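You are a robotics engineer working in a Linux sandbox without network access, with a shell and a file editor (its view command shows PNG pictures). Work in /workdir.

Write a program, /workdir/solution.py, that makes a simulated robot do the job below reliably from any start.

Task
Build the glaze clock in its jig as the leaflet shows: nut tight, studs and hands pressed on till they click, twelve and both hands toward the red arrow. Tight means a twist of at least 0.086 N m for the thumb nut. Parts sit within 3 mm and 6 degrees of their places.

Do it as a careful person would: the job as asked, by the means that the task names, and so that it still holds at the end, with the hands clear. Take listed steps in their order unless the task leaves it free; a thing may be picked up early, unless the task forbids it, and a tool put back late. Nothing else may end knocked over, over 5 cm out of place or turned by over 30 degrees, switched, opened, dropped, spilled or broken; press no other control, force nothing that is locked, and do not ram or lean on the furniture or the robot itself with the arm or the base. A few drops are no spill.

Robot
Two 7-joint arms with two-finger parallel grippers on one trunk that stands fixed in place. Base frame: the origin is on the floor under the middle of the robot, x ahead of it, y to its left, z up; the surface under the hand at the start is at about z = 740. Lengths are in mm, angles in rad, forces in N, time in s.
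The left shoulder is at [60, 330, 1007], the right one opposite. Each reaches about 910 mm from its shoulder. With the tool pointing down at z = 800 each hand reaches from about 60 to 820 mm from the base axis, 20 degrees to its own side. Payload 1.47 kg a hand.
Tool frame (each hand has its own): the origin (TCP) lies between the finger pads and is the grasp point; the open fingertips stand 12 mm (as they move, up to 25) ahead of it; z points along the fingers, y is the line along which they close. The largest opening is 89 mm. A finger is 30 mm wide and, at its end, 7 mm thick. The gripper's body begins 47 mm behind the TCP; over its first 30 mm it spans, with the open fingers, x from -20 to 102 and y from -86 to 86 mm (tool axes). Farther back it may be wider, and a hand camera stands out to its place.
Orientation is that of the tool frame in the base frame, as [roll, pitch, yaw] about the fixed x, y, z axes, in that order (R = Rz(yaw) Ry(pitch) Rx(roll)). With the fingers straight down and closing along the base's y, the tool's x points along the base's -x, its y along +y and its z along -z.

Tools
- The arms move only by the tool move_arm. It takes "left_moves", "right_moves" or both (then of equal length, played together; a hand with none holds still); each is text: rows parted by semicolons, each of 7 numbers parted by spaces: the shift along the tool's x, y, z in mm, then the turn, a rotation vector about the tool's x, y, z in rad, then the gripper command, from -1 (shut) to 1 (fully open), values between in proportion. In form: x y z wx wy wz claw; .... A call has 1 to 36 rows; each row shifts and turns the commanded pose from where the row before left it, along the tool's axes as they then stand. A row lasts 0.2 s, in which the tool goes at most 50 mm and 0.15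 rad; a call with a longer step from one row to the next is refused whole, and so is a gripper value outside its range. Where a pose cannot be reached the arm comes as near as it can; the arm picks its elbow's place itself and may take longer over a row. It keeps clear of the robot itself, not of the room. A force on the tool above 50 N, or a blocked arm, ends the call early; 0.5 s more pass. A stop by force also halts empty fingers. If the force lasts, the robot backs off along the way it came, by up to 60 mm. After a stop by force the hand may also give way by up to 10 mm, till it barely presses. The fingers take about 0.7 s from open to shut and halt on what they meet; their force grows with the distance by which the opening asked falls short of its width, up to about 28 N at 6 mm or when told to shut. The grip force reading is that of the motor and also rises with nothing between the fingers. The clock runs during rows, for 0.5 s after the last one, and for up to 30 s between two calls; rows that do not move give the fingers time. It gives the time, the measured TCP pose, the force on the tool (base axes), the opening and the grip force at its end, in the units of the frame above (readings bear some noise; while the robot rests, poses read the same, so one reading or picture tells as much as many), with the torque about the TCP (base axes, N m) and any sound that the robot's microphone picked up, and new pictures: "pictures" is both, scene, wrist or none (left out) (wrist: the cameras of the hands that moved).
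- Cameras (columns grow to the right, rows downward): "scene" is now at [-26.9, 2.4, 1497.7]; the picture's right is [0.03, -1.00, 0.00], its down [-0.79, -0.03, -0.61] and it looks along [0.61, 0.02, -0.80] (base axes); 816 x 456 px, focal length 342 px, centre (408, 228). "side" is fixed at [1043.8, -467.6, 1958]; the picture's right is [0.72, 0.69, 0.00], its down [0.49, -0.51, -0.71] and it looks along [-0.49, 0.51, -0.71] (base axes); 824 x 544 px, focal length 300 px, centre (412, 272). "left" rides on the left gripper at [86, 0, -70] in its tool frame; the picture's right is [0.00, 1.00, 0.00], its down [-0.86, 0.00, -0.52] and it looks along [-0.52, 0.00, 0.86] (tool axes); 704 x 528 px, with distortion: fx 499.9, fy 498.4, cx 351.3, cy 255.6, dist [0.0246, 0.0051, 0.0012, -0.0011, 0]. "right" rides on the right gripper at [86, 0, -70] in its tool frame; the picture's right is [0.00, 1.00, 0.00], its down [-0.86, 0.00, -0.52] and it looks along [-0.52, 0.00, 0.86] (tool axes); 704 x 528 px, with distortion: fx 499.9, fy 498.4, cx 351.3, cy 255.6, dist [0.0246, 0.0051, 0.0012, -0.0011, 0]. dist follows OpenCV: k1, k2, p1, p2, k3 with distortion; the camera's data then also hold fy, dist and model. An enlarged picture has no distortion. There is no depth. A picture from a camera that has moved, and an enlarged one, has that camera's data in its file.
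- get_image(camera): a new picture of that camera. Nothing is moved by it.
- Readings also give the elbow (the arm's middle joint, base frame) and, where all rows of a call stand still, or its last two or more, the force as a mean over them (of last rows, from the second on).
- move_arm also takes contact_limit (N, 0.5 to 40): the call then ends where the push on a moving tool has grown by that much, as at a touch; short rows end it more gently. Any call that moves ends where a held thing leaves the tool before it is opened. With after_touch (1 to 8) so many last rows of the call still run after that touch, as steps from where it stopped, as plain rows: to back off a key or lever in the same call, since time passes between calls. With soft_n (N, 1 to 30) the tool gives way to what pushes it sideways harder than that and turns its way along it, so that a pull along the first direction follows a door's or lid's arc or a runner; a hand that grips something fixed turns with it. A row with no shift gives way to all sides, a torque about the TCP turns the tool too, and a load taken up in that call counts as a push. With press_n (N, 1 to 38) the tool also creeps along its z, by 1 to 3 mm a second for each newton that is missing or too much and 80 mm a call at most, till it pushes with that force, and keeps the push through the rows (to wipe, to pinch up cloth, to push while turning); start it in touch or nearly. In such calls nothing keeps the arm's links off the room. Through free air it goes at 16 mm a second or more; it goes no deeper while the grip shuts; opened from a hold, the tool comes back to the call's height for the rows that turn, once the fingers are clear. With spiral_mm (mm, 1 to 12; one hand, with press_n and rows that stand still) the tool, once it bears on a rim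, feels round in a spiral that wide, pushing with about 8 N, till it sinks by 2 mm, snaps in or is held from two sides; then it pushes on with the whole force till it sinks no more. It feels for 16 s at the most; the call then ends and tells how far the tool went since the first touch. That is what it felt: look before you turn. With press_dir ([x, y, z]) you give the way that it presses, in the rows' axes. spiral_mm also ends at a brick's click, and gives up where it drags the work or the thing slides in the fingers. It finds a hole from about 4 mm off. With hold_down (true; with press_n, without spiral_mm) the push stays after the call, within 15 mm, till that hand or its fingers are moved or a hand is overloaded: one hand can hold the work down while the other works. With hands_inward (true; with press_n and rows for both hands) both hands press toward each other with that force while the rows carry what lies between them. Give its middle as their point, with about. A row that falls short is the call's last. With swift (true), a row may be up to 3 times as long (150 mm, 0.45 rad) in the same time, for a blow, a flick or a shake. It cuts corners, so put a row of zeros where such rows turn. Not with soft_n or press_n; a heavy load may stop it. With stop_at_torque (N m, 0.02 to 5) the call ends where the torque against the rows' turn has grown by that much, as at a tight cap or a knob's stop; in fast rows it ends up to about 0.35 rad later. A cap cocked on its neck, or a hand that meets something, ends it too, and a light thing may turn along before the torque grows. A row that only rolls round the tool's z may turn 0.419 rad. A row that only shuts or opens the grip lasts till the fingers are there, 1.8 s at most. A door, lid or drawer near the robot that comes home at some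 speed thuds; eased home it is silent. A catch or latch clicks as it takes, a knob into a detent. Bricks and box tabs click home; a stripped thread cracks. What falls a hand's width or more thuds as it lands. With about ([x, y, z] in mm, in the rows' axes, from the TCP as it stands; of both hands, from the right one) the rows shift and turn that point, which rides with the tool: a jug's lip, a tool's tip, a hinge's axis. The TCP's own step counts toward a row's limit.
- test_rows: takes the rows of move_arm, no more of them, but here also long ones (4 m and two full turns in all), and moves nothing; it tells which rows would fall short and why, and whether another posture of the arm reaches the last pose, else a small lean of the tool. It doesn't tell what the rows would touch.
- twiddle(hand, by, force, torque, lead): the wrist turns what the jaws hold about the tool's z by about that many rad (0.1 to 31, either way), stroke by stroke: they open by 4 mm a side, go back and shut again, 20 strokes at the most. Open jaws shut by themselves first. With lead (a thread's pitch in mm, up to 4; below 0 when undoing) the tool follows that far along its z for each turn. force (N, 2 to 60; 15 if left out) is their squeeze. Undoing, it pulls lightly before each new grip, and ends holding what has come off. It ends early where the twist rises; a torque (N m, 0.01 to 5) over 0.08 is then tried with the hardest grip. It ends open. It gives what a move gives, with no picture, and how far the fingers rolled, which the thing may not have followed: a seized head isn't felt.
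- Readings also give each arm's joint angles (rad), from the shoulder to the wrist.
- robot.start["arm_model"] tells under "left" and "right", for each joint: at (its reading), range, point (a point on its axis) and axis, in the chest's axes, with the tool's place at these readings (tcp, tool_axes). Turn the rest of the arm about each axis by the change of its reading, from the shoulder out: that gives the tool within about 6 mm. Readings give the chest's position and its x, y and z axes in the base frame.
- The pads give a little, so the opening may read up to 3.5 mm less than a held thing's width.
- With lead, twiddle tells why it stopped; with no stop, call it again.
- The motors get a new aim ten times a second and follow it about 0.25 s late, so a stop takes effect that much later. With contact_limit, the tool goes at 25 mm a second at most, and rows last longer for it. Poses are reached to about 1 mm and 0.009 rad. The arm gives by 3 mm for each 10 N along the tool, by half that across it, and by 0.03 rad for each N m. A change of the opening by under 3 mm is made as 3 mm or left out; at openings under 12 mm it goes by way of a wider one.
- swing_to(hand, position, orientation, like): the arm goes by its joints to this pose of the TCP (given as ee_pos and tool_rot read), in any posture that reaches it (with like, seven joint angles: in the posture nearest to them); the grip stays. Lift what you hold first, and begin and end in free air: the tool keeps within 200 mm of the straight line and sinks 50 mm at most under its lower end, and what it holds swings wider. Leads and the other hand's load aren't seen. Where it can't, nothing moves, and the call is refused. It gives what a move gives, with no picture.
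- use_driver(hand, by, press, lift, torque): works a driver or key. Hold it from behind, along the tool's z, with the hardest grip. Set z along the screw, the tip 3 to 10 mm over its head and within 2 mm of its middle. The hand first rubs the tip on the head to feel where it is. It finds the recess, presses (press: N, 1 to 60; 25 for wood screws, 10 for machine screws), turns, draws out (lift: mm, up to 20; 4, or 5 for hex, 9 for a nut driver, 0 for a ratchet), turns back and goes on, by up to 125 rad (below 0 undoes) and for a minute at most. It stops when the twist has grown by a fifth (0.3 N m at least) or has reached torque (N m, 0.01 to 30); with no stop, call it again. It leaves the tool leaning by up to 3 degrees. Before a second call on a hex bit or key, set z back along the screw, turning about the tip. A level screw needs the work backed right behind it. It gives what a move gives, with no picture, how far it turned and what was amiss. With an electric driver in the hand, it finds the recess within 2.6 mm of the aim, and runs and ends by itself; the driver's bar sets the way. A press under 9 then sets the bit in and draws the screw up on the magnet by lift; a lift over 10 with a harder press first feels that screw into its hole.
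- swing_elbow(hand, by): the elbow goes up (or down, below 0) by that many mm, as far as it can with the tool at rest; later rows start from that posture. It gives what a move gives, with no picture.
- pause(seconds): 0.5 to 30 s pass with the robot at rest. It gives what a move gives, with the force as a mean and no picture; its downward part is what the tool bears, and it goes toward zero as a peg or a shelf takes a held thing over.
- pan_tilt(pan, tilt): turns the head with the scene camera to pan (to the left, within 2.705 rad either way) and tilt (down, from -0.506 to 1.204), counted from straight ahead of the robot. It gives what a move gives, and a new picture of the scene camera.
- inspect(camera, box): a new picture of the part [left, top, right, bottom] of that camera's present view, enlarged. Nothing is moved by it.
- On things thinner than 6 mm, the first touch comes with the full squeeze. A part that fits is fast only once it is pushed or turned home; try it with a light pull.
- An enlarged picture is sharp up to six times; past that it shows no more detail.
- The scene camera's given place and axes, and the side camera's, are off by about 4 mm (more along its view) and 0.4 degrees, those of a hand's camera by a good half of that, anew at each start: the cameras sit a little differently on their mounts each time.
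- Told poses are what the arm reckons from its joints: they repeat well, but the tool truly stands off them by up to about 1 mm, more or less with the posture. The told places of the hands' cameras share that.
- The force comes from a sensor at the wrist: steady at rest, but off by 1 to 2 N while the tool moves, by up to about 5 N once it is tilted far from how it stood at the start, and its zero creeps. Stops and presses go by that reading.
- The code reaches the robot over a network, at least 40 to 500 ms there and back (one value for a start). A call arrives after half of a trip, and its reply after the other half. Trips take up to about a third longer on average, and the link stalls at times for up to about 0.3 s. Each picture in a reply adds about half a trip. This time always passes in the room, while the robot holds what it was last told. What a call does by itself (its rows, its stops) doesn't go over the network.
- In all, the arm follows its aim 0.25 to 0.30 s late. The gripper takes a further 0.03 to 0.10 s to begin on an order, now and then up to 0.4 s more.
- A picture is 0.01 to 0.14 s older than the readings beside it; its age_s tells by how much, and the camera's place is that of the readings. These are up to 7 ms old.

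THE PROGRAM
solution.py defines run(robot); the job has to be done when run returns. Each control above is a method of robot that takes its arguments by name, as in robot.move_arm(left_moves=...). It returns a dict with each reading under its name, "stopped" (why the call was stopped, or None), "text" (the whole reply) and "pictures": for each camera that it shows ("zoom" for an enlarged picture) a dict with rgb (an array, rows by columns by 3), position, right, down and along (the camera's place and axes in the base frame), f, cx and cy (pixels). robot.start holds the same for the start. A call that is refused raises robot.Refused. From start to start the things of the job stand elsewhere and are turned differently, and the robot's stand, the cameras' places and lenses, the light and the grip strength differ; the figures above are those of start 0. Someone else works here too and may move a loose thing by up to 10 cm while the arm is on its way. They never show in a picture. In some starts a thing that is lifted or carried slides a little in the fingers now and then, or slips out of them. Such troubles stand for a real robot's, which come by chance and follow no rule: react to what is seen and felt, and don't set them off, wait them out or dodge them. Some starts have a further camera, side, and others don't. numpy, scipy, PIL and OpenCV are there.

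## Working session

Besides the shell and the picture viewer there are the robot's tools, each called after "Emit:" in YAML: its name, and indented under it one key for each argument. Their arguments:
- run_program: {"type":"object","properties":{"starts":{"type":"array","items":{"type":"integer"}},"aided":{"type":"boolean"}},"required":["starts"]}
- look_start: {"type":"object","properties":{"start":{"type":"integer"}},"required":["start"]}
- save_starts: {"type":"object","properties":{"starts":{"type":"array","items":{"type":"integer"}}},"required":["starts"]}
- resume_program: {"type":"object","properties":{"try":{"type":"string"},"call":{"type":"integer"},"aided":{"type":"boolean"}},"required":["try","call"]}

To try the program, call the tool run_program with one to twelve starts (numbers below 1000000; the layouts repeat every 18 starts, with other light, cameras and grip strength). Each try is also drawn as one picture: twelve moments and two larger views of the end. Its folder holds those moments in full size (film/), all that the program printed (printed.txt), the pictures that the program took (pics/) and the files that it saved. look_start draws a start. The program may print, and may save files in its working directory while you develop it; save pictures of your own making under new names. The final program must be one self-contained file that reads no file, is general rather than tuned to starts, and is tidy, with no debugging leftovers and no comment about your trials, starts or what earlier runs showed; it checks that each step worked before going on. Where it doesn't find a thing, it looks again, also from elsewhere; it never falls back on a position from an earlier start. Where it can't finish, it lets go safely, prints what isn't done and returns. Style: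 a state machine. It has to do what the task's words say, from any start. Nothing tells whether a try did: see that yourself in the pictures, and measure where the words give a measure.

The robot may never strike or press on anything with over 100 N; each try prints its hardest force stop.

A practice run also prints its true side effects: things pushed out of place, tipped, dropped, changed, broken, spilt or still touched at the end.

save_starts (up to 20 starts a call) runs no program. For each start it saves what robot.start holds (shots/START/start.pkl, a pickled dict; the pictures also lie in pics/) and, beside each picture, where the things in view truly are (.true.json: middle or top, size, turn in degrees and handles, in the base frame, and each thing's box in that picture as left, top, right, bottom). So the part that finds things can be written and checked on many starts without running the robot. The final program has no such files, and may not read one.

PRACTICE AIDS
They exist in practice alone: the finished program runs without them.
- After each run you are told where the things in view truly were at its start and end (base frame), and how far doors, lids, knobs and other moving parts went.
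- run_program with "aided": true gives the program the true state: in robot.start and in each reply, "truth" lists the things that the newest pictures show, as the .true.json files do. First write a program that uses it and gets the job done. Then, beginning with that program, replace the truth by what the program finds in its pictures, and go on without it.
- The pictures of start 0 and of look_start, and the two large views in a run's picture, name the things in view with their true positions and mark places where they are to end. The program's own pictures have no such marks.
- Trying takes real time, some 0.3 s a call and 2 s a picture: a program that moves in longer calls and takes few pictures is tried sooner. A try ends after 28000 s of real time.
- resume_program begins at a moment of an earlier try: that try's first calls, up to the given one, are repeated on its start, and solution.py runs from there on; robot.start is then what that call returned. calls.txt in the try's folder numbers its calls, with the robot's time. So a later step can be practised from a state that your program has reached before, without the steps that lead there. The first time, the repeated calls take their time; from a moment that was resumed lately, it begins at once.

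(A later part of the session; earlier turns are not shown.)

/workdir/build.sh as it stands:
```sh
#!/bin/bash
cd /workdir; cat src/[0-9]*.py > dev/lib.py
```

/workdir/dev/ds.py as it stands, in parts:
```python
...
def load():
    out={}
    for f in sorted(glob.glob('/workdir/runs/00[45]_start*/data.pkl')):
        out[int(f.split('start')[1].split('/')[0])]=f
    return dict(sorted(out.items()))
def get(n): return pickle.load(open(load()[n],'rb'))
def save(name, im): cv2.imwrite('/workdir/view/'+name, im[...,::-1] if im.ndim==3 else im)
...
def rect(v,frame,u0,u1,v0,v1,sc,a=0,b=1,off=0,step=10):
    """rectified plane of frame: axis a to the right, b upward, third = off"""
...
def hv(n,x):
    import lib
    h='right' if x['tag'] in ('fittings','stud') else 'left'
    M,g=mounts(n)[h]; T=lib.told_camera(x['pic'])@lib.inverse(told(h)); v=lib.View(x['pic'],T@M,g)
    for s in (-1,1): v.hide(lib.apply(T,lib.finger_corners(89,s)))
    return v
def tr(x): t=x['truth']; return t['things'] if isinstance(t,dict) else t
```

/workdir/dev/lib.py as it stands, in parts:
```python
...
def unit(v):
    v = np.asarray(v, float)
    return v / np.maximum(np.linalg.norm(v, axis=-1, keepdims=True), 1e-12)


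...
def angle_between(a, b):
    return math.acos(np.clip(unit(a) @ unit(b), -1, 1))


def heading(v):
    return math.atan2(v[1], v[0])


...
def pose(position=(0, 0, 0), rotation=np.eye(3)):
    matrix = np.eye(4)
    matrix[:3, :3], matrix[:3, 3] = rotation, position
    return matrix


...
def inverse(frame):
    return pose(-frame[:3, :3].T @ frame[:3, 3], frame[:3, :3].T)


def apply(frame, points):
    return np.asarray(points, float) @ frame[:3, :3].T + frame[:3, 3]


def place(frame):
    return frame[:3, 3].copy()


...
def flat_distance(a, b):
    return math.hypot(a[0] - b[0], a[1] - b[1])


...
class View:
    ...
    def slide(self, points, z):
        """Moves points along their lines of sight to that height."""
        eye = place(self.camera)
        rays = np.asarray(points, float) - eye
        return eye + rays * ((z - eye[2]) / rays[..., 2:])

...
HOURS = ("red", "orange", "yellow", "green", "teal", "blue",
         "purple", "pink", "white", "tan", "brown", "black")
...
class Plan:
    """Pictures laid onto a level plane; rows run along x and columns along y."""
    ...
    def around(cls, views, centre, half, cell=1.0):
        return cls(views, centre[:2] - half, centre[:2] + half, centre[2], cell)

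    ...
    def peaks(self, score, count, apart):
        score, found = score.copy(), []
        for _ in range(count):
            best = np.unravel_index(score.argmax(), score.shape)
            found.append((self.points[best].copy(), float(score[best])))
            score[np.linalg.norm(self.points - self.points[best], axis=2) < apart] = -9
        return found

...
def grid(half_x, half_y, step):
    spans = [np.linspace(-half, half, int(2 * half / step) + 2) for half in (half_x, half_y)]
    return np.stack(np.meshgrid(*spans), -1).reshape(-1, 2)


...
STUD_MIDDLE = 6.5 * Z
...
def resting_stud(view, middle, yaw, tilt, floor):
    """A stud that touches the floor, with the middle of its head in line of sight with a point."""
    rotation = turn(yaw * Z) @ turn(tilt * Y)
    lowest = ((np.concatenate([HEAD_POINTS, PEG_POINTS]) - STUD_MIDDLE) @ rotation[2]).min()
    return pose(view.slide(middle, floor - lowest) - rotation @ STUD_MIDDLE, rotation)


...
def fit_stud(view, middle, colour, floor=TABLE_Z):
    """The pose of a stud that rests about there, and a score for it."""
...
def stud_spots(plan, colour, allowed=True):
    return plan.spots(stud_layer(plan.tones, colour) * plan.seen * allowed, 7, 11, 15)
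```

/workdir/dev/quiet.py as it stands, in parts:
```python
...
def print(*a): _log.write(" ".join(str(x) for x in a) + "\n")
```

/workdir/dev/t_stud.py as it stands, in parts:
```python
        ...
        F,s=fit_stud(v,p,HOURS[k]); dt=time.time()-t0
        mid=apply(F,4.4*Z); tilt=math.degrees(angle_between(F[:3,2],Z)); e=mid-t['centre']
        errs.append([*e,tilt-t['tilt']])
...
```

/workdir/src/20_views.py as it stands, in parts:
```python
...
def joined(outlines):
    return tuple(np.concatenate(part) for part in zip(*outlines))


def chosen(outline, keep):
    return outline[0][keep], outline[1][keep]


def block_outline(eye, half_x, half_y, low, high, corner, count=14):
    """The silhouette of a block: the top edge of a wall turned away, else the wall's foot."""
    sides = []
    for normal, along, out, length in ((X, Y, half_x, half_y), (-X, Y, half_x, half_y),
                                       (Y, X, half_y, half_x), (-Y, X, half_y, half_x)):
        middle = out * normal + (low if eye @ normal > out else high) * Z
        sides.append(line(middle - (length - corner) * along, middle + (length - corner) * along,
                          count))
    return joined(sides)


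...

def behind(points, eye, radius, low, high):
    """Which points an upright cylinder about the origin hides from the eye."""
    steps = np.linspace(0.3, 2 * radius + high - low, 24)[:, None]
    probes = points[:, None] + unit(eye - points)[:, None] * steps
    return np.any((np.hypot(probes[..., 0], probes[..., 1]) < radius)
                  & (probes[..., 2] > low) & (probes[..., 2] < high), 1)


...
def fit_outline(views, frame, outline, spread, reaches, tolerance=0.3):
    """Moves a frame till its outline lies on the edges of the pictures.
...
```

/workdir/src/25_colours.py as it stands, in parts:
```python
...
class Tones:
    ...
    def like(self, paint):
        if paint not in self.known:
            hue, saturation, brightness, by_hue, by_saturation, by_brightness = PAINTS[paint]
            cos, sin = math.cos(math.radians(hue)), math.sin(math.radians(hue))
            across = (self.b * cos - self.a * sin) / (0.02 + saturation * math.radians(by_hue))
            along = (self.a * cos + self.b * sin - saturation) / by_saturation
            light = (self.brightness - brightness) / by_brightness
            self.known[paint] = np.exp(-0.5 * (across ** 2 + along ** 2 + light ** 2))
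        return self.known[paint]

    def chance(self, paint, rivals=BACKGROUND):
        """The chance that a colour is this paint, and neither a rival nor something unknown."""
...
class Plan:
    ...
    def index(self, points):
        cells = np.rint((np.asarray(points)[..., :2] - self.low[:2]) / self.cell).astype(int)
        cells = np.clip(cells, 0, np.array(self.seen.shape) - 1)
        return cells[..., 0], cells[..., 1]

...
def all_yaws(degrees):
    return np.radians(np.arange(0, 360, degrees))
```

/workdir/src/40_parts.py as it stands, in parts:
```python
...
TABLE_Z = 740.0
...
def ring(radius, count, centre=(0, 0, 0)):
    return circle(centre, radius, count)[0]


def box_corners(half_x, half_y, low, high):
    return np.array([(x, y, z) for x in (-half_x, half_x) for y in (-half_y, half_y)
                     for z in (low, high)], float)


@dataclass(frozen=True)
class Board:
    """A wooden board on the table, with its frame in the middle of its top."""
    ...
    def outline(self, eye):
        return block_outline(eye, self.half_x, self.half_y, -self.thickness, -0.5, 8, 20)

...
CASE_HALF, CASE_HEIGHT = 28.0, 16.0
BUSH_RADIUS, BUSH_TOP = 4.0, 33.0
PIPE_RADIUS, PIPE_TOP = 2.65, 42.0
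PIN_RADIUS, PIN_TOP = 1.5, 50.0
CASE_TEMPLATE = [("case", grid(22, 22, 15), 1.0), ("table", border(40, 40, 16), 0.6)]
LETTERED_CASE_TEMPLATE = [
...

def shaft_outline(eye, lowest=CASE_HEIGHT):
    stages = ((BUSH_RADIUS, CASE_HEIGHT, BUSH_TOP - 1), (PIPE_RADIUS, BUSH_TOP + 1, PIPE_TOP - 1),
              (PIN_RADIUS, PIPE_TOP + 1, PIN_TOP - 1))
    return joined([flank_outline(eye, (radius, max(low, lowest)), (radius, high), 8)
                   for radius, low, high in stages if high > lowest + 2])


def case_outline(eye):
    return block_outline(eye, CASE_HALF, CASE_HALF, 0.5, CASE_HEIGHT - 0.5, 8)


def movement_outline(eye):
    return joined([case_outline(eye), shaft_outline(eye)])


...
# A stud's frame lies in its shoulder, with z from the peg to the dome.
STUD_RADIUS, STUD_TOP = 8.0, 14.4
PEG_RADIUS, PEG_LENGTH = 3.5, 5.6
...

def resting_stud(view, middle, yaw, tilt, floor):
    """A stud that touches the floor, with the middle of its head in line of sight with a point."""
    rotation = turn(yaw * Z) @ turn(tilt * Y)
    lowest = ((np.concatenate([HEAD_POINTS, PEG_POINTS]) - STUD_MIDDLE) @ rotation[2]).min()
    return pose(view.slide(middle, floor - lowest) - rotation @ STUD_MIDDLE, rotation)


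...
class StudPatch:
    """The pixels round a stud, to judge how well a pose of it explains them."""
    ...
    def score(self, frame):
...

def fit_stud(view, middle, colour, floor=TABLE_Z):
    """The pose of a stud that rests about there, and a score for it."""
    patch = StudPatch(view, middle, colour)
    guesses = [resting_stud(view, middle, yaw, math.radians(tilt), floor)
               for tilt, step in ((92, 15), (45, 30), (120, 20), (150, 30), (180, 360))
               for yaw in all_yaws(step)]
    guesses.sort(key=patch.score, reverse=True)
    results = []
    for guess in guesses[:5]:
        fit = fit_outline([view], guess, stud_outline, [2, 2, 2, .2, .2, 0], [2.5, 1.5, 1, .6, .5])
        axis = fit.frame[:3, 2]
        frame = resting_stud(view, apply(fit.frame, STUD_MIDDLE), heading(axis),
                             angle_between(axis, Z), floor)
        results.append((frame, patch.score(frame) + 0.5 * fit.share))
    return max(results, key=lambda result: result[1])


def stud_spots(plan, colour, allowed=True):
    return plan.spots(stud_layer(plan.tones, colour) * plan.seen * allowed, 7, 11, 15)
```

View /workdir/view/a.png

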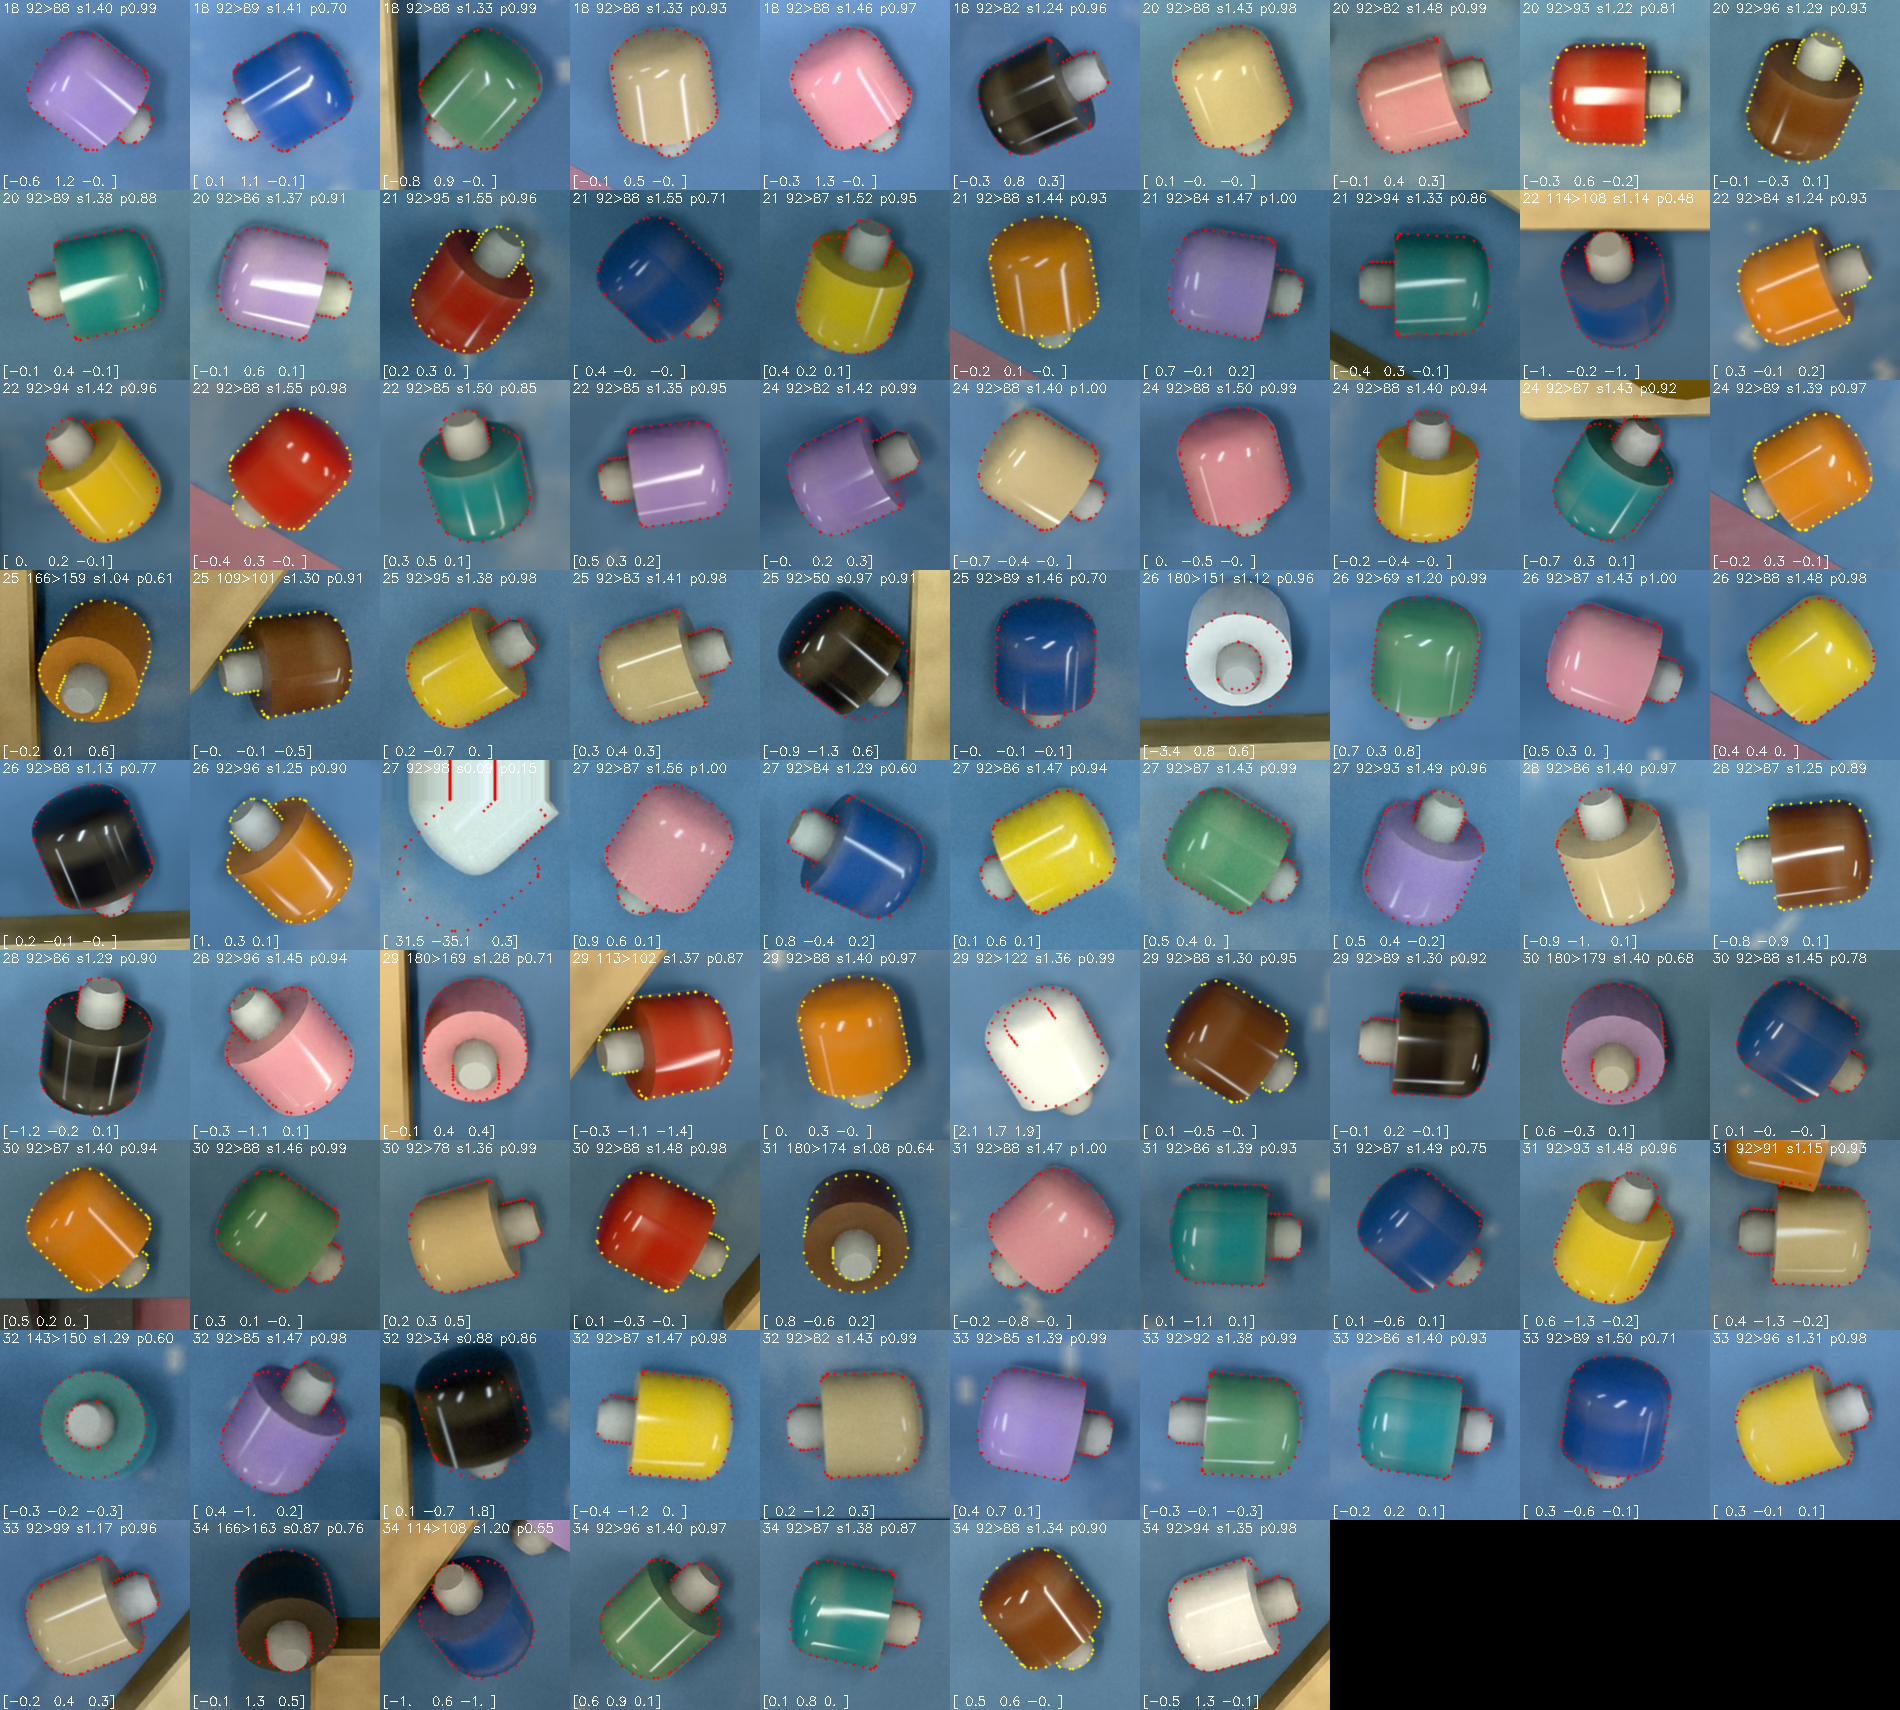

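```bash
cd /workdir/dev; cat > t_prof.py <<'E'
import ds, lib, numpy as np, cv2, math, time, pickle
from lib import *
np.set_printoptions(precision=2,suppress=True)
C=[]
for n in ds.load():
    d=ds.get(n); S=[t for t in ds.tr([x for x in d['data'] if x['tag']=='scene'][0]) if t['name']=='hour stud']
    if len(S)!=12: continue
    for x in d['data']:
        if x['tag']!='stud': continue
        v=ds.hv(n,x); c=v.slide(place(v.camera)+v.camera[:3,2],748)
        k=int(np.argmin([flat_distance(c,t['centre']) for t in S])); t=S[k]
        if flat_distance(c,t['centre'])>15 or t['tilt']!=92 or k in (8,11,5): continue
        P=Plan.around([v],c,40); (p,sc),=P.peaks(stud_spots(P,HOURS[k]),1,10)
        if sc<.5: continue
        F,s=fit_stud(v,p,HOURS[k]); F=resting_stud(v,apply(F,STUD_MIDDLE),heading(F[:3,2]),math.radians(92),740)
        C.append([v,F])
acc=[]
for v,F in C:
    eye=apply(inverse(F),place(v.camera))
    if abs(eye[2]/np.linalg.norm(eye))<0.2:
        side=unit(np.cross(Z,eye)); G=F@pose((0,0,0),np.c_[side,Z,np.cross(side,Z)])
        acc.append(ds.rect(v,G,-12,12,-9,18,20,step=2))
print(len(acc)); ds.save('a.png',ds.grid(acc[:8],4))
E
python t_prof.py
```

```text
20
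```

View /workdir/view/a.png

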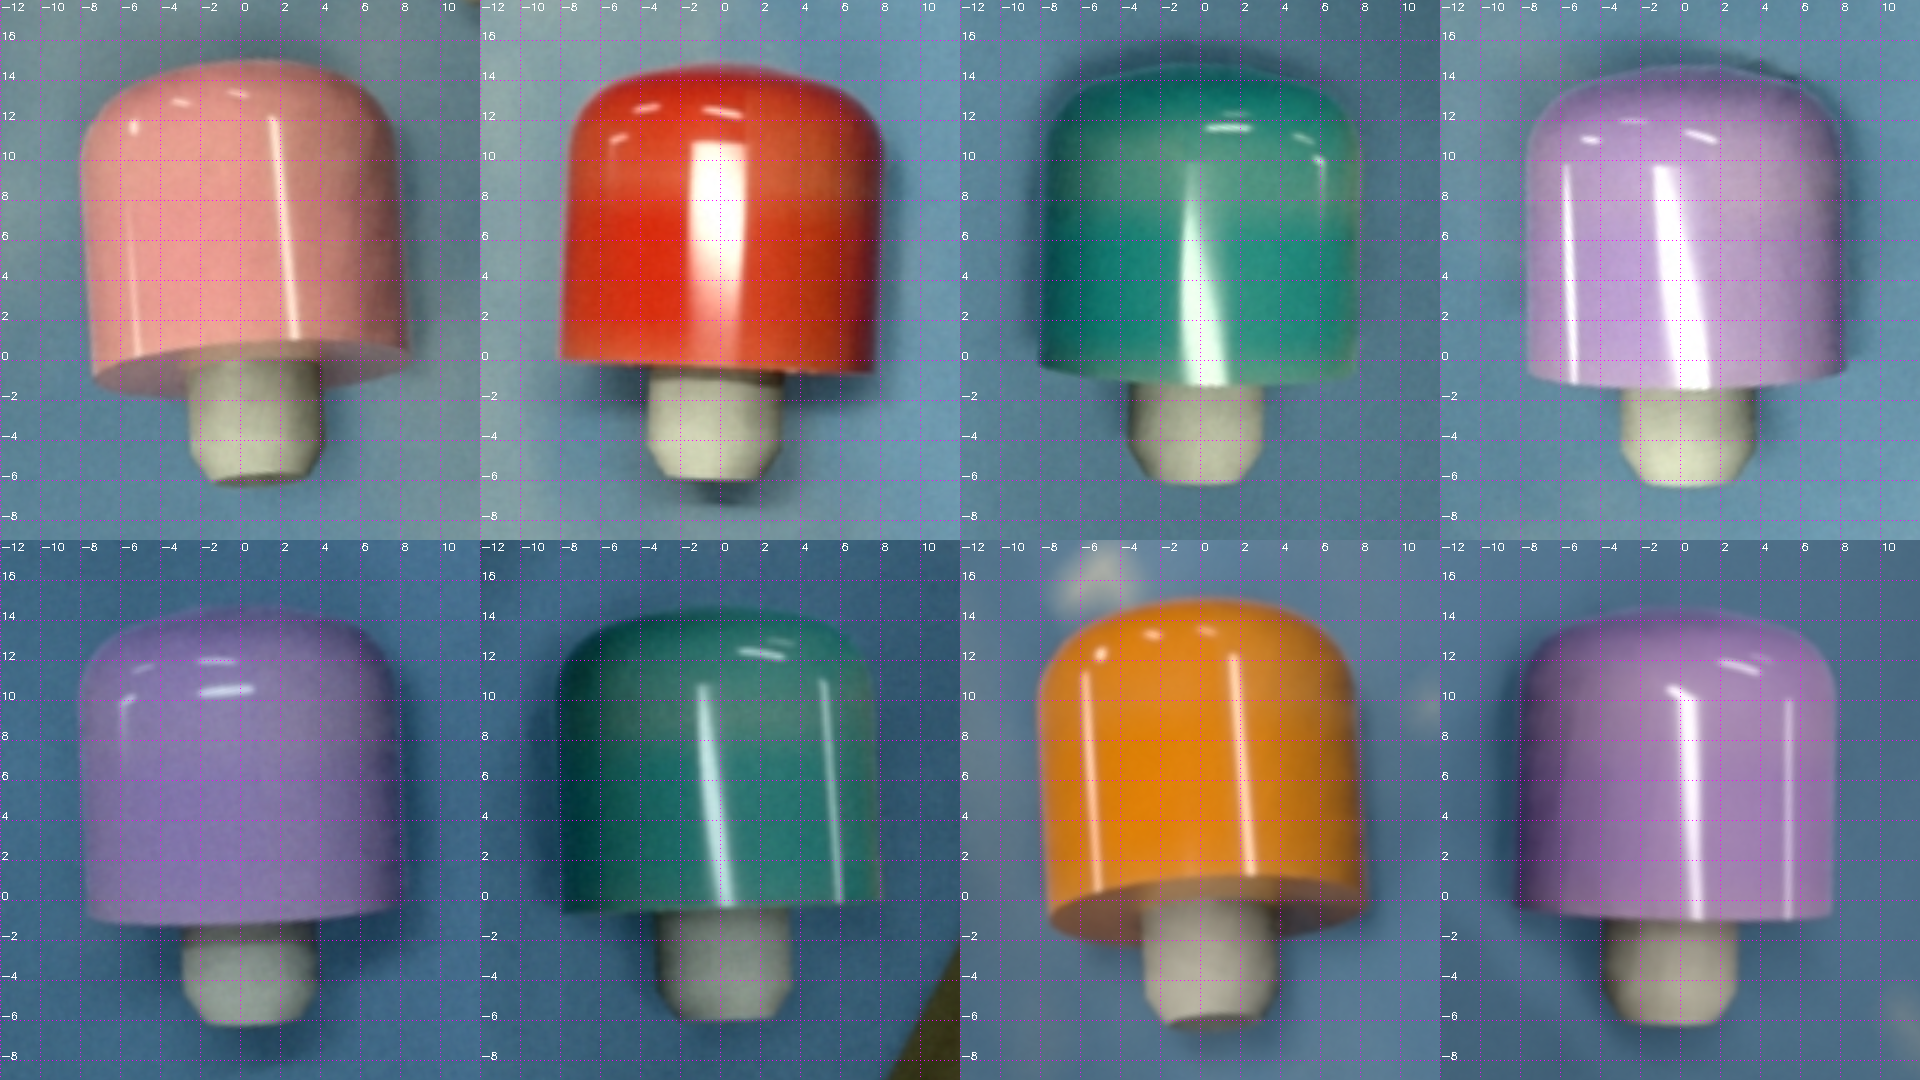

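```bash
cd /workdir; python - <<'E'
s=open('src/20_views.py').read()
a=s.index('def block_outline'); b=s.index('def behind(')
s=s[:a]+'''def hull_outline(eye, points, spacing):
    """The silhouette of the convex hull of these points, in even steps."""
    sight = unit(points.mean(0) - eye)
    across = unit(np.cross(sight, Z if abs(sight[2]) < 0.9 else X))
    local = (points - eye) @ np.c_[across, np.cross(sight, across), sight]
    flat = local[:, :2] / local[:, 2:] * local[:, 2].mean()
    order = cv2.convexHull(np.float32(flat), returnPoints=False)[:, 0]
    order = np.append(order, order[0])
    run = np.r_[0, np.cumsum(np.linalg.norm(np.diff(flat[order], axis=0), axis=1))]
    stops = np.arange(spacing / 2, run[-1], spacing)

    def at(distances):
        return np.stack([np.interp(distances, run, points[order, i]) for i in range(3)], 1)

    return at(stops), unit(at(stops + 0.2) - at(stops - 0.2))


'''+s[b:]
open('src/20_views.py','w').write(s)
s=open('src/40_parts.py').read()
s=s.replace('''@dataclass(frozen=True)
class Board''','''def block_points(half_x, half_y, low, high, corner):
    return np.concatenate([ring(corner, 16, point) for point in
                           box_corners(half_x - corner, half_y - corner, low, high)])


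def turned_points(profile, count=32):
    """Points on a turned part whose profile lists (radius, height)."""
    return np.concatenate([ring(radius, count, height * Z) for radius, height in profile])


@dataclass(frozen=True)
class Board''')
s=s.replace("return block_outline(eye, self.half_x, self.half_y, -self.thickness, -0.5, 8, 20)","return hull_outline(eye, block_points(self.half_x, self.half_y, -self.thickness, -1, 4), 8)")
a=s.index('def shaft_outline'); b=s.index('def movement_outline')
s=s[:a]+'''def shaft_outline(eye, lowest=CASE_HEIGHT):
    """The straight sides of the bush, the pipe and the pin, above that height."""
    stages = ((BUSH_RADIUS, CASE_HEIGHT, BUSH_TOP - 1), (PIPE_RADIUS, BUSH_TOP + 1, PIPE_TOP - 1),
              (PIN_RADIUS, PIPE_TOP + 1, PIN_TOP - 1))
    outline = joined([hull_outline(eye, turned_points([(r, max(low, lowest)), (r, high)]), 0.8)
                      for r, low, high in stages if high > lowest + 2])
    return chosen(outline, np.abs(outline[1][:, 2]) > 0.9)


def case_outline(eye):
    return hull_outline(eye, CASE_POINTS, 3)


'''+s[b:]
s=s.replace("CASE_TEMPLATE = [(\"case\", grid(22","CASE_POINTS = block_points(CASE_HALF, CASE_HALF, 0.5, CASE_HEIGHT - 0.5, 6)\nCASE_TEMPLATE = [(\"case\", grid(22",1)
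a=s.index('STUD_RADIUS, STUD_TOP = '); b=s.index('def resting_stud')
s=s[:a]+'''STUD_RADIUS, STUD_TOP = 8.0, 15.0
PEG_RADIUS, PEG_LENGTH = 3.4, 5.6
HEAD_POINTS = turned_points([(8, 0), (7.8, 10.5), (7.4, 12), (6.2, 13.6), (4.4, 14.5), (2, 15)])
PEG_POINTS = turned_points([(2.3, -PEG_LENGTH), (PEG_RADIUS, -3.8), (PEG_RADIUS, 0)], 16)
STUD_POINTS = np.concatenate([HEAD_POINTS, PEG_POINTS])
STUD_MIDDLE = 6.8 * Z
LYING = math.radians(91.5)


def stud_outline(eye):
    head, peg = hull_outline(eye, HEAD_POINTS, 1.0), hull_outline(eye, PEG_POINTS, 0.7)
    peg = chosen(peg, (peg[0][:, 2] < -0.4) & ~behind(peg[0], eye, STUD_RADIUS + 0.4, 0, 12))
    hidden = behind(head[0], eye, PEG_RADIUS + 0.7, -PEG_LENGTH, 0.4)
    return joined([chosen(head, ~hidden), peg])


'''+s[b:]
s=s.replace("(np.concatenate([HEAD_POINTS, PEG_POINTS]) - STUD_MIDDLE)","(STUD_POINTS - STUD_MIDDLE)")
a=s.index('def fit_stud'); b=s.index('def stud_spots')
s=s[:a]+'''def fit_stud(view, middle, colour, floor=TABLE_Z):
    """The pose of a stud that rests about there, and a score for it; lying is the likeliest."""
    patch = StudPatch(view, middle, colour)
    results = []
    for tilt, step, tries in ((LYING, 15, 4), (0.8, 30, 1), (2.0, 20, 2), (2.6, 30, 2), (3.1, 360, 1)):
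        lying = tilt == LYING
        guesses = [resting_stud(view, middle, yaw, tilt, floor) for yaw in all_yaws(step)]
        for frame in sorted(guesses, key=patch.score, reverse=True)[:tries]:
            for reaches in ([2.5, 2, 1.5], [1.2, 0.8, 0.5]):
                fit = fit_outline([view], frame, stud_outline,
                                  [0 if lying else 2, 2, 2, .3, 0 if lying else .2, 0], reaches)
                axis = fit.frame[:3, 2]
                frame = resting_stud(view, apply(fit.frame, STUD_MIDDLE), heading(axis),
                                     LYING if lying else angle_between(axis, Z), floor)
            results.append((frame, patch.score(frame) + 0.6 * fit.share + 0.07 * lying))
    return max(results, key=lambda result: result[1])


'''+s[b:]
open('src/40_parts.py','w').write(s)
s=open('src/25_colours.py').read()
s=s.replace('''            self.known[paint] = np.exp(-0.5 * (across ** 2 + along ** 2 + light ** 2))
''','''            self.known[paint] = np.exp(-0.5 * (across ** 2 + along ** 2 + light ** 2))
            if paint in ("black", "case"):
                self.known[paint] += np.clip((-1.45 - self.brightness) / 0.4, 0, 1)
''')
open('src/25_colours.py','w').write(s)
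E
./build.sh; cd dev; sed -i 's/mid=apply(F,4.4\*Z)/mid=apply(F,4.7*Z)/' t_stud.py; python t_stud.py
```

```text
87 0.07236862182617188 [ 0.1  0.1 -0.1 -0.5] [0.8 1.1 0.3 0.6]
```

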